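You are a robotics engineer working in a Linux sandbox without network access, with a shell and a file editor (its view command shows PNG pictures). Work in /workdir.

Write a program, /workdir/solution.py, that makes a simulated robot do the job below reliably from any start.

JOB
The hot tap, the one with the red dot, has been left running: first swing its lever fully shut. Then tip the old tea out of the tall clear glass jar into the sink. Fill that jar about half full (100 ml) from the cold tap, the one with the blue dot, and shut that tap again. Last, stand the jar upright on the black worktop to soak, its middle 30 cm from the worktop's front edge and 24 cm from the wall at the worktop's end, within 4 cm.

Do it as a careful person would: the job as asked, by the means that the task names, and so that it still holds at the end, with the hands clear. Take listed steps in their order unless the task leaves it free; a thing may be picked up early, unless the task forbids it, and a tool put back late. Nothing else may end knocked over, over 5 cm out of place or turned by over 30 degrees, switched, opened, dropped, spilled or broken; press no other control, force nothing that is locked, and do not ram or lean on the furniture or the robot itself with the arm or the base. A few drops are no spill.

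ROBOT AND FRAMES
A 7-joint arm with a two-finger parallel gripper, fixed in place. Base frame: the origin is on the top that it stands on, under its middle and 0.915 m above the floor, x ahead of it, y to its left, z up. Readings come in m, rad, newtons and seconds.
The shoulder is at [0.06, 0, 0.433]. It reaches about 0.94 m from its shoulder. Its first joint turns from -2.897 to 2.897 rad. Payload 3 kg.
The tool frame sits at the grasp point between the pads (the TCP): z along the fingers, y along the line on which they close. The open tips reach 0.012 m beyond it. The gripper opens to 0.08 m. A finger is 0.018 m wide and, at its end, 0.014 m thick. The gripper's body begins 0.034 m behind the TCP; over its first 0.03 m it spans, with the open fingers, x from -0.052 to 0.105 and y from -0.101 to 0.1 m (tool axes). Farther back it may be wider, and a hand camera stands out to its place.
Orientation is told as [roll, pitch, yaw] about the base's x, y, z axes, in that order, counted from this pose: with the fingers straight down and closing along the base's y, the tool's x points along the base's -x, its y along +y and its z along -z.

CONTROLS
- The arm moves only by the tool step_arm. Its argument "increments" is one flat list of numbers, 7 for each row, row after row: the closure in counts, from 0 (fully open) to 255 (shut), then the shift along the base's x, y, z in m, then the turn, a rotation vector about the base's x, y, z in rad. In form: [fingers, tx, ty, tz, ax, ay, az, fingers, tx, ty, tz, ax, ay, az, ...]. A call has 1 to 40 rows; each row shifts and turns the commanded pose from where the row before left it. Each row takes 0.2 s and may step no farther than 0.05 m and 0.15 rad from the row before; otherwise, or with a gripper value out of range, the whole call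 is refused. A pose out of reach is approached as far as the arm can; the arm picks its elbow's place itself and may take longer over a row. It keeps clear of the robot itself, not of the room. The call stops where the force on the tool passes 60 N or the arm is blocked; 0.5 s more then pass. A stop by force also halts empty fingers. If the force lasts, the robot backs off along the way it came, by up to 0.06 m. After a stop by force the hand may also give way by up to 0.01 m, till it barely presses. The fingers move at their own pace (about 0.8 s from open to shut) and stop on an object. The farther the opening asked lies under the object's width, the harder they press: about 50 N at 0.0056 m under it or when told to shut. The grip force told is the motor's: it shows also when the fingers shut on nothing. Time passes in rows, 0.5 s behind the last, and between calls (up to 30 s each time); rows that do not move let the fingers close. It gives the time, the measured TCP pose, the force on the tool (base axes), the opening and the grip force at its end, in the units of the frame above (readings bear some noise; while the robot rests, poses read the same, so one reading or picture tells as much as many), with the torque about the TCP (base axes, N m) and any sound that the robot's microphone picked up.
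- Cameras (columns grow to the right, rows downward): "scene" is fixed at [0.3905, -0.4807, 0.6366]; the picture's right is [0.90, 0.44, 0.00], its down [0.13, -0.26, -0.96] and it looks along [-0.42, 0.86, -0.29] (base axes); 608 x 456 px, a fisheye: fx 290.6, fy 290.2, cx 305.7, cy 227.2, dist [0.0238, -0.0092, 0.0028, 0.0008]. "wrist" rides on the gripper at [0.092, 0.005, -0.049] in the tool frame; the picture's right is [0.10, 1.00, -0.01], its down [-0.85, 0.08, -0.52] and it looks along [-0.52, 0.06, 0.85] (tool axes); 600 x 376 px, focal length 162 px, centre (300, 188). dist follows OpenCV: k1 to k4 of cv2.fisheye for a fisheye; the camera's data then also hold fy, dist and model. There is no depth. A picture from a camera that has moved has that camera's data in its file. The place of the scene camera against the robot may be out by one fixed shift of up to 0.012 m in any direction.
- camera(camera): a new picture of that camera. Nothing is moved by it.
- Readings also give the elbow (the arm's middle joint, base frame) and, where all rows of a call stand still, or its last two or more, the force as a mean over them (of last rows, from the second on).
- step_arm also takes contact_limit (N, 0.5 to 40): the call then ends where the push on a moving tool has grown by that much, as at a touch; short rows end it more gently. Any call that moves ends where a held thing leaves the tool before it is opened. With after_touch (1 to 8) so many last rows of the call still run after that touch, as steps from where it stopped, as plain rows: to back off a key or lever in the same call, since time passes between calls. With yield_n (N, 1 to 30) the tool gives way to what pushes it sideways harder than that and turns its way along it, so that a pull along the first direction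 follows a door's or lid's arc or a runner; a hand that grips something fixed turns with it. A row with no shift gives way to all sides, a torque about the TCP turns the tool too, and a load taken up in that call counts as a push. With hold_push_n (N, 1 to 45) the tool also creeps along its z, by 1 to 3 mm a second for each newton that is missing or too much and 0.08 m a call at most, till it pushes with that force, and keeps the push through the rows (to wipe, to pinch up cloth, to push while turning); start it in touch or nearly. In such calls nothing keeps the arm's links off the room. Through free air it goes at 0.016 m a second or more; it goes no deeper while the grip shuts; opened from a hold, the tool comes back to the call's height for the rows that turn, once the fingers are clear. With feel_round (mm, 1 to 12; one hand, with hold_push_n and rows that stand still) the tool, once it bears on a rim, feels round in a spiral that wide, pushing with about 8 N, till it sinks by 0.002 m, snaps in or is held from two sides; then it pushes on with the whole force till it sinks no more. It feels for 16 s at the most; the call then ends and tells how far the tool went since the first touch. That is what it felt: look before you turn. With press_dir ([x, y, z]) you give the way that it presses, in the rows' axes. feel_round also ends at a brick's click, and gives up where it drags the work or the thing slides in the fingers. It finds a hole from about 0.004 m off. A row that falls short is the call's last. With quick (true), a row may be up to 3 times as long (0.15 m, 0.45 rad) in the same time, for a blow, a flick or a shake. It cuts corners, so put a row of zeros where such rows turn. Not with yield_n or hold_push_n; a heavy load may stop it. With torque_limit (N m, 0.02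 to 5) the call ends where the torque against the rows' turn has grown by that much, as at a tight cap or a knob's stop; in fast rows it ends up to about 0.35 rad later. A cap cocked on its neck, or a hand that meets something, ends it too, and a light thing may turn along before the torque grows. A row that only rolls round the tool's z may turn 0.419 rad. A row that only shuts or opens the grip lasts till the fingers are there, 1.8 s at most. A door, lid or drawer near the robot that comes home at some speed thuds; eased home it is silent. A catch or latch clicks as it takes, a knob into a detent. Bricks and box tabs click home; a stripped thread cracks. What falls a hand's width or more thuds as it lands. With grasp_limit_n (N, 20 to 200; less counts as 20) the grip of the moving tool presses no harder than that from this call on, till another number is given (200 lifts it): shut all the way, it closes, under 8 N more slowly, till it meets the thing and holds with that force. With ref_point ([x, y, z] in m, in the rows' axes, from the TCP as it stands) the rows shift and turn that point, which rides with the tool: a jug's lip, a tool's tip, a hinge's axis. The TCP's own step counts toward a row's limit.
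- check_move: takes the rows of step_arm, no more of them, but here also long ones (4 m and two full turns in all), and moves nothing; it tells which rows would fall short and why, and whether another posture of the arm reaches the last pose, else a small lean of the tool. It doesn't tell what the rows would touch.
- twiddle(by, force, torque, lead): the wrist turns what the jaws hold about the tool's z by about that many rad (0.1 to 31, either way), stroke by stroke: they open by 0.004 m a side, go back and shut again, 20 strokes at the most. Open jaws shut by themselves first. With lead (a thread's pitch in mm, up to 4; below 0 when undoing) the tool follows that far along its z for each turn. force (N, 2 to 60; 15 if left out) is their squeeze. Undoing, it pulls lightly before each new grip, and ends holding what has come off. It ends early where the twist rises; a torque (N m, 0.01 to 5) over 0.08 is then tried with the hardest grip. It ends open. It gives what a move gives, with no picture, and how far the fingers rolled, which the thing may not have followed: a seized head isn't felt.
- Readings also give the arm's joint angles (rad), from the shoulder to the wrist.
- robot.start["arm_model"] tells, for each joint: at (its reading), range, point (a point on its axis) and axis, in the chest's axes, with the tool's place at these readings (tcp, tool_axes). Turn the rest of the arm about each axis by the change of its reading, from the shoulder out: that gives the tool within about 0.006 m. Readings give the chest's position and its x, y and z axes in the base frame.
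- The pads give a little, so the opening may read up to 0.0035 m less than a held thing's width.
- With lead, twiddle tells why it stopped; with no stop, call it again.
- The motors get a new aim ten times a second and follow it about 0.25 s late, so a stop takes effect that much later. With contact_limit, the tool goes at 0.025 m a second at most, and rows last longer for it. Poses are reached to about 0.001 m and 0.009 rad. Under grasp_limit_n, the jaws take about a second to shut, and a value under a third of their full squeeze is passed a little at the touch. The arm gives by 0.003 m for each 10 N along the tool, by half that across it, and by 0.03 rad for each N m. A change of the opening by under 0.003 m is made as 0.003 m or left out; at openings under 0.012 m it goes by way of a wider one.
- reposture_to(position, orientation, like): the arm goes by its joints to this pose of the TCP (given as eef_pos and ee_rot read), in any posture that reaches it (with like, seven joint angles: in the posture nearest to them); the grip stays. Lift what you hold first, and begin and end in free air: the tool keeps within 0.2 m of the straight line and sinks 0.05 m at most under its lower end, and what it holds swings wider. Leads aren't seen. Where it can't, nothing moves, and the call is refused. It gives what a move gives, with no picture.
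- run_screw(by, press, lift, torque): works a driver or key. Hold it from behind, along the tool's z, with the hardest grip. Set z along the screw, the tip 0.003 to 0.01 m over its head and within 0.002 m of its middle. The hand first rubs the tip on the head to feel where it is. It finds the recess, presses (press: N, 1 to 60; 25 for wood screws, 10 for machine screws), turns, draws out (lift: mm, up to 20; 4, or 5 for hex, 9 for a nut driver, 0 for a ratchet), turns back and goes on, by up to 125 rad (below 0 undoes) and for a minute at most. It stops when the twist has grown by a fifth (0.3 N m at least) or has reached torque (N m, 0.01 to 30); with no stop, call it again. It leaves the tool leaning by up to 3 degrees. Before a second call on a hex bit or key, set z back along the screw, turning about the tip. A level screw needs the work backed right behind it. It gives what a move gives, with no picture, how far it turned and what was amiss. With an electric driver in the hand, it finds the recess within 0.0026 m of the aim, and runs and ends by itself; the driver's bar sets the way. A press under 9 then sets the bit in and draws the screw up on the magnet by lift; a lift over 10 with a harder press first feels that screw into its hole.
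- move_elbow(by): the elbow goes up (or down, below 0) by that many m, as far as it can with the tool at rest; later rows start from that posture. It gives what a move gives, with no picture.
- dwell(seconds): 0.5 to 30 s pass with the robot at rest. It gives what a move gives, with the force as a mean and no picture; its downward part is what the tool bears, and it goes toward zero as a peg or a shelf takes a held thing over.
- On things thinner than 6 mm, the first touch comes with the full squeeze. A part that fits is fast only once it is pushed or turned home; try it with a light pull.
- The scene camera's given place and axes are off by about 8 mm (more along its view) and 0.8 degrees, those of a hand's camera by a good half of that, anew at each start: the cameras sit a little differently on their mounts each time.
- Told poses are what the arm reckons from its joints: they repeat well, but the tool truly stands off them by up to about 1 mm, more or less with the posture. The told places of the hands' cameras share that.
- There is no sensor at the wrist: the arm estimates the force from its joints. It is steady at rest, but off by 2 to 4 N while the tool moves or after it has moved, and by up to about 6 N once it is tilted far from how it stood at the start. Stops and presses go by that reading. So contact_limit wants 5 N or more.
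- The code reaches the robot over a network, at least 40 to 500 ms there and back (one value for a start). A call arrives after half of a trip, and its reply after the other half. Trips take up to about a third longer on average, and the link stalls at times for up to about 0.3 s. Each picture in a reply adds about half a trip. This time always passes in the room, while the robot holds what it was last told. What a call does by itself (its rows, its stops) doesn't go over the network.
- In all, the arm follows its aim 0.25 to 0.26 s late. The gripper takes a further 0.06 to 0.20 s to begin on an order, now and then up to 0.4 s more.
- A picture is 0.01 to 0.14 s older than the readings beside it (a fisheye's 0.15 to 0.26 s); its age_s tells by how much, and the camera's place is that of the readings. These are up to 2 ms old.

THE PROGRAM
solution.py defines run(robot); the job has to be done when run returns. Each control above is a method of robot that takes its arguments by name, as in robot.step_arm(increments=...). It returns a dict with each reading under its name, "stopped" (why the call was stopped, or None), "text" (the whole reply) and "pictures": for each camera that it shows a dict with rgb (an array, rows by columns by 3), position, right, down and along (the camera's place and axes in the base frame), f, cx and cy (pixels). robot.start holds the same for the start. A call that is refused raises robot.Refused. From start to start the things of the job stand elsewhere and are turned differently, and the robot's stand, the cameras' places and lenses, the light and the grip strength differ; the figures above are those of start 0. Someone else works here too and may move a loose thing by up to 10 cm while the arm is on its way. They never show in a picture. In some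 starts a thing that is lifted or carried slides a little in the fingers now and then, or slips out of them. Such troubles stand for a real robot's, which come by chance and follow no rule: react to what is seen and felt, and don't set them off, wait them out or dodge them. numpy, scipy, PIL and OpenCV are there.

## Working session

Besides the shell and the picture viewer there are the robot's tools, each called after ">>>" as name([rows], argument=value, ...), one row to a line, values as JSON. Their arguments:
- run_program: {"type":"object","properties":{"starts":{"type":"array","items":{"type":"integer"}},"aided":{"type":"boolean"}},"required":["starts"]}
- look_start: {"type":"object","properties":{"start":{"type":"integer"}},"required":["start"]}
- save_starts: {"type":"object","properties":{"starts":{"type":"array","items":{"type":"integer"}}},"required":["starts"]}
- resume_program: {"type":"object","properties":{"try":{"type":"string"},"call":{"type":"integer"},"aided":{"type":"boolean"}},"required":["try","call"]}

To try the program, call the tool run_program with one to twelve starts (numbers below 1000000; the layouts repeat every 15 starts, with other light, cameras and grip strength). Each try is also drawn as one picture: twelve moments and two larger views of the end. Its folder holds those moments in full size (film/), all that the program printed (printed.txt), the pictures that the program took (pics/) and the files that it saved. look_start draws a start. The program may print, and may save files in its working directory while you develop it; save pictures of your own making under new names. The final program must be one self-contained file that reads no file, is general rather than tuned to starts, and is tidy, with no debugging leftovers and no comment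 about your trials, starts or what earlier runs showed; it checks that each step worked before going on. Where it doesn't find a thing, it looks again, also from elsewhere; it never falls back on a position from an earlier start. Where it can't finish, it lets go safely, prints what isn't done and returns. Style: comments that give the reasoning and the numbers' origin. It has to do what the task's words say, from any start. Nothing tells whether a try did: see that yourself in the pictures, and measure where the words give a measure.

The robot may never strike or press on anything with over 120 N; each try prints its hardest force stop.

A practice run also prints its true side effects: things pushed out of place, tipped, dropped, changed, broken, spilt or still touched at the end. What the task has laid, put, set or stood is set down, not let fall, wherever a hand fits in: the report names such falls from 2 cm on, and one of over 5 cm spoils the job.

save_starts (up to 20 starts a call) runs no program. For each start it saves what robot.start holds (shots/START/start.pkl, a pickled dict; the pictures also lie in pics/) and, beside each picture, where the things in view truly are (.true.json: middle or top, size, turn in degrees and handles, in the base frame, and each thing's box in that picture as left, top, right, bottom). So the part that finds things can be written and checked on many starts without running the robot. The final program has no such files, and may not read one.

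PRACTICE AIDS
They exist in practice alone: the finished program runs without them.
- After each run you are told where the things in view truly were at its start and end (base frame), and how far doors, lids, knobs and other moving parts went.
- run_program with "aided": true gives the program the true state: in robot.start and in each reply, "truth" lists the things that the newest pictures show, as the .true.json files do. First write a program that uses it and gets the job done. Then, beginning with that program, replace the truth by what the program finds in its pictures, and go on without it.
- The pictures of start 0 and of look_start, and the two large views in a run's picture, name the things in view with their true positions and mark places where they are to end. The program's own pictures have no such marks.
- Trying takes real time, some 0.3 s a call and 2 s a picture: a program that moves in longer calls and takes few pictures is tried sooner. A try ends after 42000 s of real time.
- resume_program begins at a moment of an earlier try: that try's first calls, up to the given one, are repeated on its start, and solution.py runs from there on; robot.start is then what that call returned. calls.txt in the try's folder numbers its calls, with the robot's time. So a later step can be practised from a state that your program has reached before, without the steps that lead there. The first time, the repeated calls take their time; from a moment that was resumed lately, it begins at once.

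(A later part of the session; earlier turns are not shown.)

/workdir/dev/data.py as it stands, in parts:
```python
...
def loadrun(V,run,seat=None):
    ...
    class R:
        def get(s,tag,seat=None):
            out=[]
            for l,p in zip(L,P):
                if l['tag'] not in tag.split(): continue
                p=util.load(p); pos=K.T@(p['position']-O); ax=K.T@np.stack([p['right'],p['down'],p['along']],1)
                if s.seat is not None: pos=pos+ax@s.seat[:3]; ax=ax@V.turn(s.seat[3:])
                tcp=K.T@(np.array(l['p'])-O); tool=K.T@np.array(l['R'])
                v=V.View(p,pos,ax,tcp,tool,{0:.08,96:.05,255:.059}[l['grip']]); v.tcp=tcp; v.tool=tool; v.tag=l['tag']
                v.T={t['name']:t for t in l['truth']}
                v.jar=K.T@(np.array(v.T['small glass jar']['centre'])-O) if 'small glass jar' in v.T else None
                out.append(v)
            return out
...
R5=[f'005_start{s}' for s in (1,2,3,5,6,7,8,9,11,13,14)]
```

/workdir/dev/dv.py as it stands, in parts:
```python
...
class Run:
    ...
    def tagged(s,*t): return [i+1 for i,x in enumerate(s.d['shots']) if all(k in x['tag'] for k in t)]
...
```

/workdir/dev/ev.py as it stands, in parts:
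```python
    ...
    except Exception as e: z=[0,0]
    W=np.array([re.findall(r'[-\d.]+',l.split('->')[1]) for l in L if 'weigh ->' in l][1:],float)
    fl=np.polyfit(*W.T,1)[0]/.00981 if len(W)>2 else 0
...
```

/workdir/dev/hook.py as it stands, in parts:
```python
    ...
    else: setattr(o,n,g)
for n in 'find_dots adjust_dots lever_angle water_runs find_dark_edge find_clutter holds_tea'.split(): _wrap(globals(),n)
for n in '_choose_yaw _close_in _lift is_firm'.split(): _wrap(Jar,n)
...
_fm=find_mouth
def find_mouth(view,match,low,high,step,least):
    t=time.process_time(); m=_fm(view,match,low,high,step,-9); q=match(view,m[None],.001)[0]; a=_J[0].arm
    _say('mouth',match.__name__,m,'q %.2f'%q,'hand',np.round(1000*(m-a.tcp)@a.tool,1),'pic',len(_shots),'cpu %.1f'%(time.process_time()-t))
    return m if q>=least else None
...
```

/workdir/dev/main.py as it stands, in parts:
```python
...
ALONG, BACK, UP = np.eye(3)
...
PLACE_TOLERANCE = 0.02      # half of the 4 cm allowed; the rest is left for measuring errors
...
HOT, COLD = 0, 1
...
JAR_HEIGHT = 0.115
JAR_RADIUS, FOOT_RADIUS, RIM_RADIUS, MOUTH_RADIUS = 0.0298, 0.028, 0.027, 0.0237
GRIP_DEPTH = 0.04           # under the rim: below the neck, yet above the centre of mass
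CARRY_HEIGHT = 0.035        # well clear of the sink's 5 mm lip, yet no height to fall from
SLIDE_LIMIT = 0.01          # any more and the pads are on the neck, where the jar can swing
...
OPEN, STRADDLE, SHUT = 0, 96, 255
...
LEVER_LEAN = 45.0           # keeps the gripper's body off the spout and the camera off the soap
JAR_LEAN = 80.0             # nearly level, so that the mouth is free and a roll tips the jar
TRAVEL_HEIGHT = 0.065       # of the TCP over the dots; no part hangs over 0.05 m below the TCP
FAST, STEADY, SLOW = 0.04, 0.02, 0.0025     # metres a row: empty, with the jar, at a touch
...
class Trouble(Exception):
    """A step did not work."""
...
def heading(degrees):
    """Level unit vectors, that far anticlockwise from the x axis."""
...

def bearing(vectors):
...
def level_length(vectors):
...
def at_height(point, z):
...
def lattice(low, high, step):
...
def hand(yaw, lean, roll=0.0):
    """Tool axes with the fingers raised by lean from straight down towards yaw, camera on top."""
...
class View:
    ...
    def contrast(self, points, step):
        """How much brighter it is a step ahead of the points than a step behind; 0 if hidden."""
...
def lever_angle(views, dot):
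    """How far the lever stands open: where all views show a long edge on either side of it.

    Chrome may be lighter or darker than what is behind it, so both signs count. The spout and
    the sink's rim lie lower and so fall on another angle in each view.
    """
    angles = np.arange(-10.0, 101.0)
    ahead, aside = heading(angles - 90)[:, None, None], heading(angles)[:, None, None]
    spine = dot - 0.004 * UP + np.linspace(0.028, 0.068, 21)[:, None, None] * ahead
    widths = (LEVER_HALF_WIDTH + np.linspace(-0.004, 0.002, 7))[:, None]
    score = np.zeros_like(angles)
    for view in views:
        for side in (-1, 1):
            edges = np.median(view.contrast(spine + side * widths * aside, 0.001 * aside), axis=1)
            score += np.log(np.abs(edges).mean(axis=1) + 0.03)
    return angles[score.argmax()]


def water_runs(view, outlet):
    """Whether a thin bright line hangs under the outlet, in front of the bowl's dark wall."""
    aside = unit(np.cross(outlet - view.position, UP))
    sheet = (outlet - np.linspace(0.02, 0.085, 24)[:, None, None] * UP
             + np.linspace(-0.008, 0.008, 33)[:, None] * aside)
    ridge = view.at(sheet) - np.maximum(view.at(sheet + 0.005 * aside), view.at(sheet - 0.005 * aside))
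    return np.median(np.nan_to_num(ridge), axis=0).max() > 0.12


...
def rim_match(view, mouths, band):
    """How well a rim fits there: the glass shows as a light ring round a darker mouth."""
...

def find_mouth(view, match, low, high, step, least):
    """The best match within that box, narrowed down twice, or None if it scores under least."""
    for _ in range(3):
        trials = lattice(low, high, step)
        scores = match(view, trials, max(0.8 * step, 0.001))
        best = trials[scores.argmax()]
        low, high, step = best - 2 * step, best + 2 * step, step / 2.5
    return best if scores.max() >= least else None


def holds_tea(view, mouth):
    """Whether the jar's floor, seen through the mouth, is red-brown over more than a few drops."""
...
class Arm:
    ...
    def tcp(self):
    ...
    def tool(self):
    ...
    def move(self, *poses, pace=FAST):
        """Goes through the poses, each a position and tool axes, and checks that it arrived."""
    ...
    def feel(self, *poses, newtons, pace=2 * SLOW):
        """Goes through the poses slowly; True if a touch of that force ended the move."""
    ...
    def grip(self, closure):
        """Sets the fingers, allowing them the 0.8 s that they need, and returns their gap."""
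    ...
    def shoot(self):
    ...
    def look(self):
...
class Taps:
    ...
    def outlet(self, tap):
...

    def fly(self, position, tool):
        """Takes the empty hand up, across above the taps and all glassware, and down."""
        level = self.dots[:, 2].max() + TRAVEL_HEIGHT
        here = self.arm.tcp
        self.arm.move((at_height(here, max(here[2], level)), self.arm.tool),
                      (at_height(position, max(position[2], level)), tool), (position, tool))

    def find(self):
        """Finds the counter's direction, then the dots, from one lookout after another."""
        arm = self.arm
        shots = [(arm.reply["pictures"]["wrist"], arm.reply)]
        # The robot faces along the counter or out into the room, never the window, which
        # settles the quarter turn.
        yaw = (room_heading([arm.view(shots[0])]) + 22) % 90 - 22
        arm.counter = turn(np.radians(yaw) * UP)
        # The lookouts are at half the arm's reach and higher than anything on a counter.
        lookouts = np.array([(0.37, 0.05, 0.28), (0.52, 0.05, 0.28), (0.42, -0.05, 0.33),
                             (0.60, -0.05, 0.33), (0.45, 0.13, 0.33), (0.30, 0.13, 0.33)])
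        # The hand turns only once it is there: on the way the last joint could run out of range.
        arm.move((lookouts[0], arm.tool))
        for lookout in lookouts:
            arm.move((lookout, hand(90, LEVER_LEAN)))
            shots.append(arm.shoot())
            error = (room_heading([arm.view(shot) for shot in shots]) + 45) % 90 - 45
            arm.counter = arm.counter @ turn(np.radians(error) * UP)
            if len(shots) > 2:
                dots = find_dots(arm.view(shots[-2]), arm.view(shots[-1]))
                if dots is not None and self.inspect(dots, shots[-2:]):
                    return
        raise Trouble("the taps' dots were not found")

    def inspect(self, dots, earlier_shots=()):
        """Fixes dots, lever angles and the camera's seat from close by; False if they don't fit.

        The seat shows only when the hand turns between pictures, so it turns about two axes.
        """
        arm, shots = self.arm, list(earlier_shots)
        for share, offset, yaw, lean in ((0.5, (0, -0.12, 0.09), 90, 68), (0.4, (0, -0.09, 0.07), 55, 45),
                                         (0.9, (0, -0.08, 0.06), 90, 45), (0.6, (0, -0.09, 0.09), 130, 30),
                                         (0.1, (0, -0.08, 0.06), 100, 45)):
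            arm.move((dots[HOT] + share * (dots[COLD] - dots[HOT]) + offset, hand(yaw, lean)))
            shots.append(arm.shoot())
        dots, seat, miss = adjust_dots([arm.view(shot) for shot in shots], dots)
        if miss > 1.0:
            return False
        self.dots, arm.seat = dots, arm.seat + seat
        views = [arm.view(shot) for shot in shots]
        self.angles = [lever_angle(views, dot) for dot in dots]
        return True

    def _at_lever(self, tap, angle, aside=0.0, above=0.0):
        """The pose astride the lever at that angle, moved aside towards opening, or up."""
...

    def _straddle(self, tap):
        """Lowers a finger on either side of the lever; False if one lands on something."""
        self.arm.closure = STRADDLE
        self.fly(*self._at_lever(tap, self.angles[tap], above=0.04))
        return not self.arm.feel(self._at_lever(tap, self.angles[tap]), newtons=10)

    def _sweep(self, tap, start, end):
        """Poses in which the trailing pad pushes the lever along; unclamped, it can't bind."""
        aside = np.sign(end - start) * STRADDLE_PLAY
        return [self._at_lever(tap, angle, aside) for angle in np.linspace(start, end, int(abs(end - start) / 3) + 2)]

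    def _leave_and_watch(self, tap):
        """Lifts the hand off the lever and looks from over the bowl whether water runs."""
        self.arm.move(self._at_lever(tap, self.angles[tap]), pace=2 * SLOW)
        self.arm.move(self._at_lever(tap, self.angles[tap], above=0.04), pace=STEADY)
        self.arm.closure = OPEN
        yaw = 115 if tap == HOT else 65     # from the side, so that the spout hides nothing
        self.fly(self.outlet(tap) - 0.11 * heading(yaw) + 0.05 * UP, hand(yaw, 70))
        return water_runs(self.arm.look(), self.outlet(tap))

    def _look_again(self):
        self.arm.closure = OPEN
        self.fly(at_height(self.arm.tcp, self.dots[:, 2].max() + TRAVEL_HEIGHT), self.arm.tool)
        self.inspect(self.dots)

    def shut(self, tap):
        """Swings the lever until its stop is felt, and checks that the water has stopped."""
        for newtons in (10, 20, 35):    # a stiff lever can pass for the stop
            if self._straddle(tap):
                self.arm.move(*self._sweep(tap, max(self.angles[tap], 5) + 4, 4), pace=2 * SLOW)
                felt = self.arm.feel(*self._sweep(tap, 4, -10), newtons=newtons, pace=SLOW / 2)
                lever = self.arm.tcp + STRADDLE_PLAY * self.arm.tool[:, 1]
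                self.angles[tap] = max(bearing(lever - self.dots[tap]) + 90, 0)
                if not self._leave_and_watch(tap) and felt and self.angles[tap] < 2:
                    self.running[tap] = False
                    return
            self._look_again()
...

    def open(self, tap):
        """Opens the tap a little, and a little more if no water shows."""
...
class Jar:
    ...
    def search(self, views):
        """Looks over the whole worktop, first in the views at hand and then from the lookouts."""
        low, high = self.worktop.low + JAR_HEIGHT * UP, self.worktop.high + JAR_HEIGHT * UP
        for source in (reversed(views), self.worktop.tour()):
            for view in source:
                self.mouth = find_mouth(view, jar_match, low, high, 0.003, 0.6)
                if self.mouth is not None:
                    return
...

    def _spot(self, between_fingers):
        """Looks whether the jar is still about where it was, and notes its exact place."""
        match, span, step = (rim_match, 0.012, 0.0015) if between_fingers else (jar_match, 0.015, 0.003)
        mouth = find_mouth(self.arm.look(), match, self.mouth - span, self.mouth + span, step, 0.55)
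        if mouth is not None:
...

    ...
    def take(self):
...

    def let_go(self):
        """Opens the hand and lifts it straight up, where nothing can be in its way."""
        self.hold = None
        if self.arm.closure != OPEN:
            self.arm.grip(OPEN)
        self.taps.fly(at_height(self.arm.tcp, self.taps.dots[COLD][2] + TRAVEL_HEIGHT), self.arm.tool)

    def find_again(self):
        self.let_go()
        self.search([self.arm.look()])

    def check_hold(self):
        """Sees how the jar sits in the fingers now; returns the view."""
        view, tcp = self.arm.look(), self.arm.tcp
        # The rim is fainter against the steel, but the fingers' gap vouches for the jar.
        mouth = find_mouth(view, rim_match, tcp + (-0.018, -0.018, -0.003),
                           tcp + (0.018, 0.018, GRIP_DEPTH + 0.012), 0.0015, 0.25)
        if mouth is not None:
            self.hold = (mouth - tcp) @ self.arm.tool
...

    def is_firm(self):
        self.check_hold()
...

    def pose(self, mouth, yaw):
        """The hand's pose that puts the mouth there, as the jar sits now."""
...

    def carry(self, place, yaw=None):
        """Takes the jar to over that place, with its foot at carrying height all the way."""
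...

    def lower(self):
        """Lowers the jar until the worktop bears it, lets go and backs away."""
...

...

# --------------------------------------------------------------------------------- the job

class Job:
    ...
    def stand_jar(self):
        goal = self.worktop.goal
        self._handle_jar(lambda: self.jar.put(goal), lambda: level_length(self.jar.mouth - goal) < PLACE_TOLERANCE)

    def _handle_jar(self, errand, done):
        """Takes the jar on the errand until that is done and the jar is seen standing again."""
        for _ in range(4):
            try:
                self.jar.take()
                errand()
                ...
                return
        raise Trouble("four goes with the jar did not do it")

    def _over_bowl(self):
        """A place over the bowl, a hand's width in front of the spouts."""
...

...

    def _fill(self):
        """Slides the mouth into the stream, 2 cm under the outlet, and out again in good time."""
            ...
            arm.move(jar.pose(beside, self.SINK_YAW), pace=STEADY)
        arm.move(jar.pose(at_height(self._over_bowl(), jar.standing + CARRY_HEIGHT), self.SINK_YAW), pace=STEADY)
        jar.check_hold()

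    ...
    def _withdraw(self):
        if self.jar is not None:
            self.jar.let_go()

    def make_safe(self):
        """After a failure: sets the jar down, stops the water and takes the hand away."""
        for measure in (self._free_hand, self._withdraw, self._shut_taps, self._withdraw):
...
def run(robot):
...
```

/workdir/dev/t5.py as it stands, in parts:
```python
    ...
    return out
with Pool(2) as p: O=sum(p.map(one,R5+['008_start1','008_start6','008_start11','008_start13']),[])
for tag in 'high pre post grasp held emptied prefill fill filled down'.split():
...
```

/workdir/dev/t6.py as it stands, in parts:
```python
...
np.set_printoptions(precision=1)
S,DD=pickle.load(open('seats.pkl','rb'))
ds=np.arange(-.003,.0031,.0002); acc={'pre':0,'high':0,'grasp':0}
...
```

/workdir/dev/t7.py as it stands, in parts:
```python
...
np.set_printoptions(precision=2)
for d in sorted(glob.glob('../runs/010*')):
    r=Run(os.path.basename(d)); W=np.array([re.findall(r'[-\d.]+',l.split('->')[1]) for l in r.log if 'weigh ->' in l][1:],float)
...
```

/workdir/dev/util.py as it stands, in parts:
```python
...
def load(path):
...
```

```bash
cd /workdir/dev; python - <<'E'
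s=open('main.py').read()
def rep(a,b):
    global s
    assert s.count(a)==1,(s.count(a),a); s=s.replace(a,b)
rep('''    score = np.zeros_like(angles)
    for view in views:
        for side in (-1, 1):
            edges = np.median(view.contrast(spine + side * widths * aside, 0.001 * aside), axis=1)
            score += np.log(np.abs(edges).mean(axis=1) + 0.03)
    return angles[score.argmax()]
''','''    steps = [view.contrast(spine + side * widths * aside, 0.001 * aside) for view in views for side in (-1, 1)]
    edges = np.abs(np.median(steps, axis=2)).mean(axis=2)
    # A hidden edge reads 0 and counts neither way; the logarithm favours edges that always show.
    return angles[np.argmax(np.log1p(edges / 0.03).sum(axis=0) / np.maximum((edges > 0).sum(axis=0), 4))]
''')
rep('''    """Whether a thin bright line hangs under the outlet, in front of the bowl's dark wall."""
''','''    """Whether a bright thread hangs under the outlet, in front of the bowl's dark wall.

    A thin stream wavers, so at each height it may be anywhere within 8 mm of the plumb line.
    """
''')
rep("np.linspace(0.02, 0.085, 24)","np.linspace(0.02, 0.07, 24)")
rep("return np.median(np.nan_to_num(ridge), axis=0).max() > 0.12","return np.median(np.nan_to_num(ridge).max(axis=1)) > 0.15")
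rep('''def find_mouth(view, match, low, high, step, least):
    """The best match within that box, narrowed down twice, or None if it scores under least."""
    for _ in range(3):
        trials = lattice(low, high, step)
        scores = match(view, trials, max(0.8 * step, 0.001))
        best = trials[scores.argmax()]
        low, high, step = best - 2 * step, best + 2 * step, step / 2.5
    return best if scores.max() >= least else None
''','''def find_mouth(view, match, trials, step, least):
    """The best of trials that lie a step apart, narrowed down twice; None if it scores under least."""
    for _ in range(3):
        scores = match(view, trials, max(0.8 * step, 0.001))
        best = trials[scores.argmax()]
        trials = lattice(best - 2 * step, best + 2 * step, step / 2.5)
        step /= 2.5
    return best if scores.max() >= least else None


def jar_swing(view, mouth, yaw):
    """How far a held jar's foot has swung out from under its mouth, away from the hand.

    Its floor, or the liquid on it, shows as a disc at some depth along the jar's axis.
    """
    swings = np.arange(-20.0, 56.0)
    sine, cosine = (f(np.radians(swings))[:, None, None, None] for f in (np.sin, np.cos))
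    axis, ahead = sine * heading(yaw) - cosine * UP, cosine * heading(yaw) + sine * UP
    around = heading(np.arange(0.0, 360, 8))
    outward = around[:, :1] * ahead + around[:, 1:2] * heading(yaw + 90)
    rims = mouth + np.arange(0.045, JAR_HEIGHT, 0.0015)[:, None, None] * axis + RIM_RADIUS * outward
    scores = np.abs(np.tanh(view.contrast(rims, 0.0015 * outward) / 0.08).mean(axis=2))
    return swings[scores.max(axis=1).argmax()],scores.max()
''')
rep("self.mouth = find_mouth(view, jar_match, low, high, 0.003, 0.6)","self.mouth = find_mouth(view, jar_match, trials, 0.003, 0.6)")
rep("low, high = self.worktop.low + JAR_HEIGHT * UP, self.worktop.high + JAR_HEIGHT * UP","trials = lattice(self.worktop.low, self.worktop.high, 0.003) + JAR_HEIGHT * UP")
rep("find_mouth(self.arm.look(), match, self.mouth - span, self.mouth + span, step, 0.55)","find_mouth(self.arm.look(), match, lattice(self.mouth - span, self.mouth + span, step), step, 0.55)")
rep('''        # The rim is fainter against the steel, but the fingers' gap vouches for the jar.
        mouth = find_mouth(view, rim_match, tcp + (-0.018, -0.018, -0.003),
                           tcp + (0.018, 0.018, GRIP_DEPTH + 0.012), 0.0015, 0.25)
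''','''        # The mouth stays midway between the pads, and can sink until they are at the rim. The rim
        # is fainter against steel, but the fingers' gap vouches for the jar being there.
        trials = lattice((-0.002, 0, -0.012), (GRIP_DEPTH + 0.003, 0, 0.009), 0.001)
        mouth = find_mouth(view, rim_match, tcp + trials @ self.arm.tool.T, 0.001, 0.25)
''')
open('main.py','w').write(s)
h=open('hook.py').read()
h=h.replace('view,match,low,high,step','view,match,trials,step'); open('hook.py','w').write(h)
E
cat > t8.py <<'E'
import main as M, pickle, os, sys
from data import *
import dv
from multiprocessing import Pool
np.set_printoptions(precision=1)
S,DD=pickle.load(open('seats.pkl','rb'))
T=M.lattice((-0.002, 0, -0.012), (.043, 0, 0.009), 0.001)
def fit(v):
    m=M.find_mouth(v,M.rim_match,v.tcp+T@v.tool.T,.001,-9); q=M.rim_match(v,m[None],.001)[0]
    return m,q,M.jar_swing(v,m,M.bearing(v.tool[:,2]))
def one(run):
    out=[]
    if run[:3] in('005','008'):
        r=loadrun(M,run,S[run.replace('008','005')])
        for v in r.get('held emptied prefill filled down'):
            if v.jar is None or np.linalg.norm(v.jar-v.tcp)>.08 or v.T['small glass jar']['tilt']>60: continue
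            m,q,sw=fit(v); out.append((run,v.tag,v.tcp[0]>.36,1000*(m-v.tcp)@v.tool,q,sw,v.T['small glass jar']['tilt'],1000*(v.jar-v.tcp)@v.tool))
    else:
        r=dv.Run(run)
        for n in r.tagged('check_hold'):
            v=r.view(n); m,q,sw=fit(v); out.append((run,n,v.tcp[0]-r.d['dots'][0][0]>.36,1000*(m-v.tcp)@v.tool,q,sw,0,1000*(r.mouth[n]-v.tcp)@v.tool))
    return out
with Pool(2) as p: O=sum(p.map(one,R5+['008_start1','008_start6']+[os.path.basename(d) for d in glob.glob('../runs/010*')]),[])
for top in(True,False):
    o=[x for x in O if x[2]==top]; e=np.array([abs(x[5][0])-x[6] for x in o]); print(top,len(o),np.percentile(e,[0,5,50,95,100]),np.round(np.percentile([x[4] for x in o],[0,5,50]),2).tolist(),np.round(np.percentile([x[5][1] for x in o],[0,5,50]),2).tolist())
for x in O:
    if x[6]>5 or (x[2] and abs(abs(x[5][0])-x[6])>7) or (x[0][:3]=='010' and abs(x[3]-x[7]).max()>3): print(x[0],x[1],x[2],x[3],'%.2f'%x[4],'sw %d %.2f'%x[5],'true',x[6],x[7])
E
python t8.py
```

```text
True 160 [-17.  -1.   1.   4.   6.] [0.33, 0.67, 0.76] [0.42, 0.5, 0.72]
False 99 [-24.  -1.   1.   8.  49.] [0.29, 0.42, 0.63] [0.37, 0.44, 0.65]
005_start1 held False [ 7.9 -0.1 -5.3] 0.61 sw 28 0.87 true 42 [-27.4   0.4  36.5]
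005_start1 emptied False [ 5.2 -0.9 -1. ] 0.64 sw 39 0.79 true 40 [-32.6  -1.5  39.3]
005_start1 held True [ 3.4  0.2 -0.9] 0.63 sw 45 0.73 true 45 [-29.1  -1.6  41.6]
005_start1 down True [ 3.   0.3 -0.9] 0.61 sw 45 0.74 true 45 [-29.2  -1.   40.9]
005_start11 prefill False [23.8 -2.3 -1.1] 0.54 sw 10 0.44 true 34 [-23.5   7.3  38.3]
005_start11 filled False [20.7 -1.2  6.2] 0.54 sw 55 0.48 true 24 [-30.1   6.3  33.3]
005_start11 held True [25.1 -2.6  1. ] 0.50 sw -6 0.42 true 23 [-29.    5.7  33.1]
005_start11 down True [29.3  0.1 -2.3] 0.33 sw 9 0.44 true 23 [-29.    6.3  33.5]
008_start6 held False [-2.1  0.3  1.9] 0.66 sw 31 0.71 true 43 [-41.    2.1  45.7]
008_start6 emptied False [-4.4  0.7  2.5] 0.59 sw 44 0.85 true 43 [-43.9   1.3  45.8]
008_start6 held True [-1.8 -1.3  2.1] 0.42 sw 42 0.89 true 46 [-42.5   0.8  47.9]
010_start109 17 False [37.9  0.9 -8.4] 0.47 sw 1 0.90 true 0 [ 41.3   2.8 -12.3]
010_start109 37 False [36.7  0.5 -4.5] 0.44 sw -3 0.77 true 0 [36.5  5.1 -6.1]
010_start100 28 False [38.3  1.4 -3.6] 0.44 sw -2 0.64 true 0 [36.3  2.1 -0.2]
010_start105 18 False [38.5  0.2 -7.4] 0.42 sw -2 0.62 true 0 [54.4  1.3  6.4]
010_start105 28 False [39.   0.  -5.5] 0.46 sw -2 0.55 true 0 [54.5  2.1  7.1]
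010_start1 17 False [37.5  0.1 -5.1] 0.44 sw 6 0.85 true 0 [ 44.2   1.9 -14.1]
010_start1 34 False [39.6 -0.1 -7. ] 0.41 sw 17 0.44 true 0 [ 43.1   2.  -11.7]
010_start1 36 False [37.1  0.6 -3.5] 0.29 sw 4 0.40 true 0 [ 44.6   1.6 -15.7]
```

```bash
cd /workdir/dev; python - <<'E'
s=open('main.py').read()
def rep(a,b):
    global s
    assert s.count(a)==1,(s.count(a),a); s=s.replace(a,b)
def between(a,b,new):
    global s
    i=s.index(a); j=s.index(b,i); s=s[:i]+new+s[j:]
rep("    return swings[scores.max(axis=1).argmax()],scores.max()\n","    return swings[scores.max(axis=1).argmax()] if scores.max() > 0.5 else 0.0\n")
rep("CARRY_HEIGHT = 0.035        #","CARRY_HEIGHT = 0.03         #")
between('    def fly(self','    def find(self):','''    def _aloft(self, position):
        return at_height(position, max(position[2], self.dots[:, 2].max() + TRAVEL_HEIGHT))

    def rise(self):
        self.arm.move((self._aloft(self.arm.tcp), self.arm.tool))

    def fly(self, position, tool):
        """Takes the empty hand up, across above the taps and all glassware, and down."""
        self.arm.move((self._aloft(self.arm.tcp), self.arm.tool), (self._aloft(position), tool), (position, tool))

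    def hover(self):
        """Goes to between the taps. Straight over the nearer one the elbow would fold too far."""
        self.fly(self._aloft(self.dots.mean(axis=0) - 0.1 * BACK), hand(90, LEVER_LEAN))

''')
between('        for share, offset, yaw, lean in','            shots.append(arm.shoot())\n        dots, seat','''        for offset, yaw, lean in (((0.0, -0.12, 0.09), 90, 68), ((0.0, -0.11, 0.08), 55, 45),
                                  ((0.07, -0.08, 0.06), 90, 45), ((0.02, -0.07, 0.09), 130, 30),
                                  ((-0.05, -0.10, 0.06), 110, 45)):
            arm.move((dots.mean(axis=0) + offset, hand(yaw, lean)))
''')
between('    def _straddle(self, tap):','    def _sweep(','''    def _straddle(self, tap):
        """Lowers a finger on either side of the lever; if one lands on something, backs off."""
        self.arm.closure = STRADDLE
        self.hover()
        over = self._at_lever(tap, self.angles[tap], above=0.04)
        self.arm.move(over)
        if self.arm.feel(self._at_lever(tap, self.angles[tap]), newtons=10):
            self.arm.move(over, (self.dots.mean(axis=0) + (0, -0.1, 0.05), over[1]), pace=STEADY)
            return False
        return True

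''')
between('    def _leave_and_watch(self, tap):','    def shut(self, tap):','''    def _leave_and_watch(self, tap):
        """Draws the hand off the lever's end and looks from over the bowl whether water runs."""
        position, tool = self._at_lever(tap, self.angles[tap])
        self.arm.move((position, tool), pace=2 * SLOW)
        self.arm.move((position + 0.04 * heading(self.angles[tap] - 90) + 0.02 * UP, tool), pace=STEADY)
        self.arm.closure = OPEN
        yaw = 115 if tap == HOT else 65     # from the side, so that the spout hides nothing
        self.arm.move((self.outlet(tap) - 0.11 * heading(yaw) + 0.05 * UP, hand(yaw, 70)))
        return water_runs(self.arm.look(), self.outlet(tap))

    def _look_again(self):
        self.arm.closure = OPEN
        self.hover()
        self.inspect(self.dots)

''')
between('    def let_go(self):','    def check_hold(self):','''    def let_go(self):
        self.hold = None
        if self.arm.closure == SHUT:
            self.arm.grip(OPEN)

    def find_again(self):
        """Lifts the open hand straight up, where nothing can be in its way, and searches anew."""
        self.let_go()
        self.taps.rise()
        self.search([self.arm.look()])

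''')
between('    def is_firm(self):','    def pose(self, mouth, yaw):','''    def _has_slid(self):
        return np.linalg.norm(self.hold - self.first_hold) > SLIDE_LIMIT

    def is_firm(self):
        self.check_hold()
        return not self._has_slid()

''')
between('    def lower(self):','# --------------------------------------------------------------------------------- the job','''    def _straighten(self):
        """A jar that has slid may have swung between the pads; the hand leans to make up for it."""
        view, tool = self.check_hold(), self.arm.tool
        yaw = bearing(tool[:, 2])
        swing = jar_swing(view, self.mouth, yaw) if self._has_slid() else 0.0
        if abs(swing) > 10:     # a third of the tilt at which it would topple
            clear = self.arm.tcp + (self.standing + CARRY_HEIGHT / 2 - self.mouth[2]) * UP
            self.arm.move((clear, tool), (clear, hand(yaw, JAR_LEAN - swing)), pace=STEADY / 2)

    def lower(self):
        """Lowers the jar until the worktop bears it, lets go and draws the fingers back."""
        self._straighten()
        arm, tool = self.arm, self.arm.tool
        down = at_height(arm.tcp, self.standing - (tool @ self.hold)[2])
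        for newtons in (6, 9, 12):      # the force reading drifts by up to 4 N in a move
            if arm.feel((down - 0.01 * UP, tool), newtons=newtons, pace=SLOW) and arm.tcp[2] < down[2] + 0.008:
                break
        else:
            raise Trouble("the worktop was not felt under the jar")
        self.mouth = arm.tcp + tool @ self.hold
        self.let_go()
        # The jar may settle off centre, so the fingers are centred on it before they draw back.
        self._spot(between_fingers=True)
        back = -heading(bearing(tool[:, 2]))
        centred = arm.tcp + tool[:, 1] * (tool[:, 1] @ (self.mouth - arm.tcp))
        arm.move((centred + 0.005 * back, tool), (centred + 0.05 * back + 0.015 * UP, tool), pace=STEADY / 2)

    def put(self, place):
        self.carry(place)
        self.lower()


''')
between('    def _over_bowl(self):','    def _fill(self):','''    def _in_bowl(self):
        """The mouth's place over the bowl, a hand's width in front of the spouts.

        At the height of a standing jar its rim shows against the bowl's dark wall.
        """
        return at_height(self.taps.outlet(COLD) + (-0.035, -0.10, 0), self.jar.standing)

    def _at_sink(self, work):
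        """Carries the jar to the bowl, does the work if it still sits firmly, and parks it."""
        jar, parking = self.jar, self.worktop.parking
        if level_length(jar.mouth - parking) > 0.03:    # from there the way passes in front of the taps
            jar.carry(parking)
            if not jar.is_firm():
                jar.lower()
                return
        jar.carry(self._in_bowl(), self.SINK_YAW)
        self.arm.move(jar.pose(self._in_bowl(), self.SINK_YAW), pace=STEADY)
        if jar.is_firm():
            work()
        jar.put(parking)

    def _pour(self):
        """Rolls the mouth down towards the middle of the bowl and sees that the tea has gone."""
        position, upright = self.arm.tcp, self.arm.tool
        for roll in (-125, -145):   # well past level, so that the jar's shoulder drains too
            self.arm.move((position, hand(self.SINK_YAW, JAR_LEAN, roll)), pace=STEADY)
            time.sleep(3)
            self.arm.move((position, upright), pace=1.5 * STEADY)
            if not holds_tea(self.jar.check_hold(), self.jar.mouth):
                self.emptied = True
                return

''')
rep("jar.pose(at_height(self._over_bowl(), jar.standing + CARRY_HEIGHT), self.SINK_YAW)","jar.pose(self._in_bowl(), self.SINK_YAW)")
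rep('''        for _ in range(4):
            try:
                self.jar.take()''','''        for _ in range(5):
            try:
                self.jar.take()''')
rep("four goes","five goes")
rep('''level_length(self.jar.mouth - goal) < PLACE_TOLERANCE)
''','''level_length(self.jar.mouth - goal) < PLACE_TOLERANCE)
        self.taps.fly(at_height(self._in_bowl(), self.arm.tcp[2] + 0.03), hand(30, JAR_LEAN))
''')
rep('''        if self.jar is not None:
            self.jar.let_go()
''','''        if self.jar is not None:
            self.jar.let_go()
        if self.taps.dots is not None:
            self.taps.rise()
''')
open('main.py','w').write(s)
h=open('hook.py').read()
h=h.replace('find_clutter holds_tea','find_clutter holds_tea jar_swing'); open('hook.py','w').write(h)
e=open('ev.py').read()
e=e.replace("if 'weigh ->' in l][1:]","if 'weigh ->' in l]").replace("'tea',T","*re.findall(r'jar_swing -> (\\S+)',T),'tea',T"); open('ev.py','w').write(e)
E
cat main.py hook.py > ../solution.py; python -c "import main"
```

```text
(no output)
```

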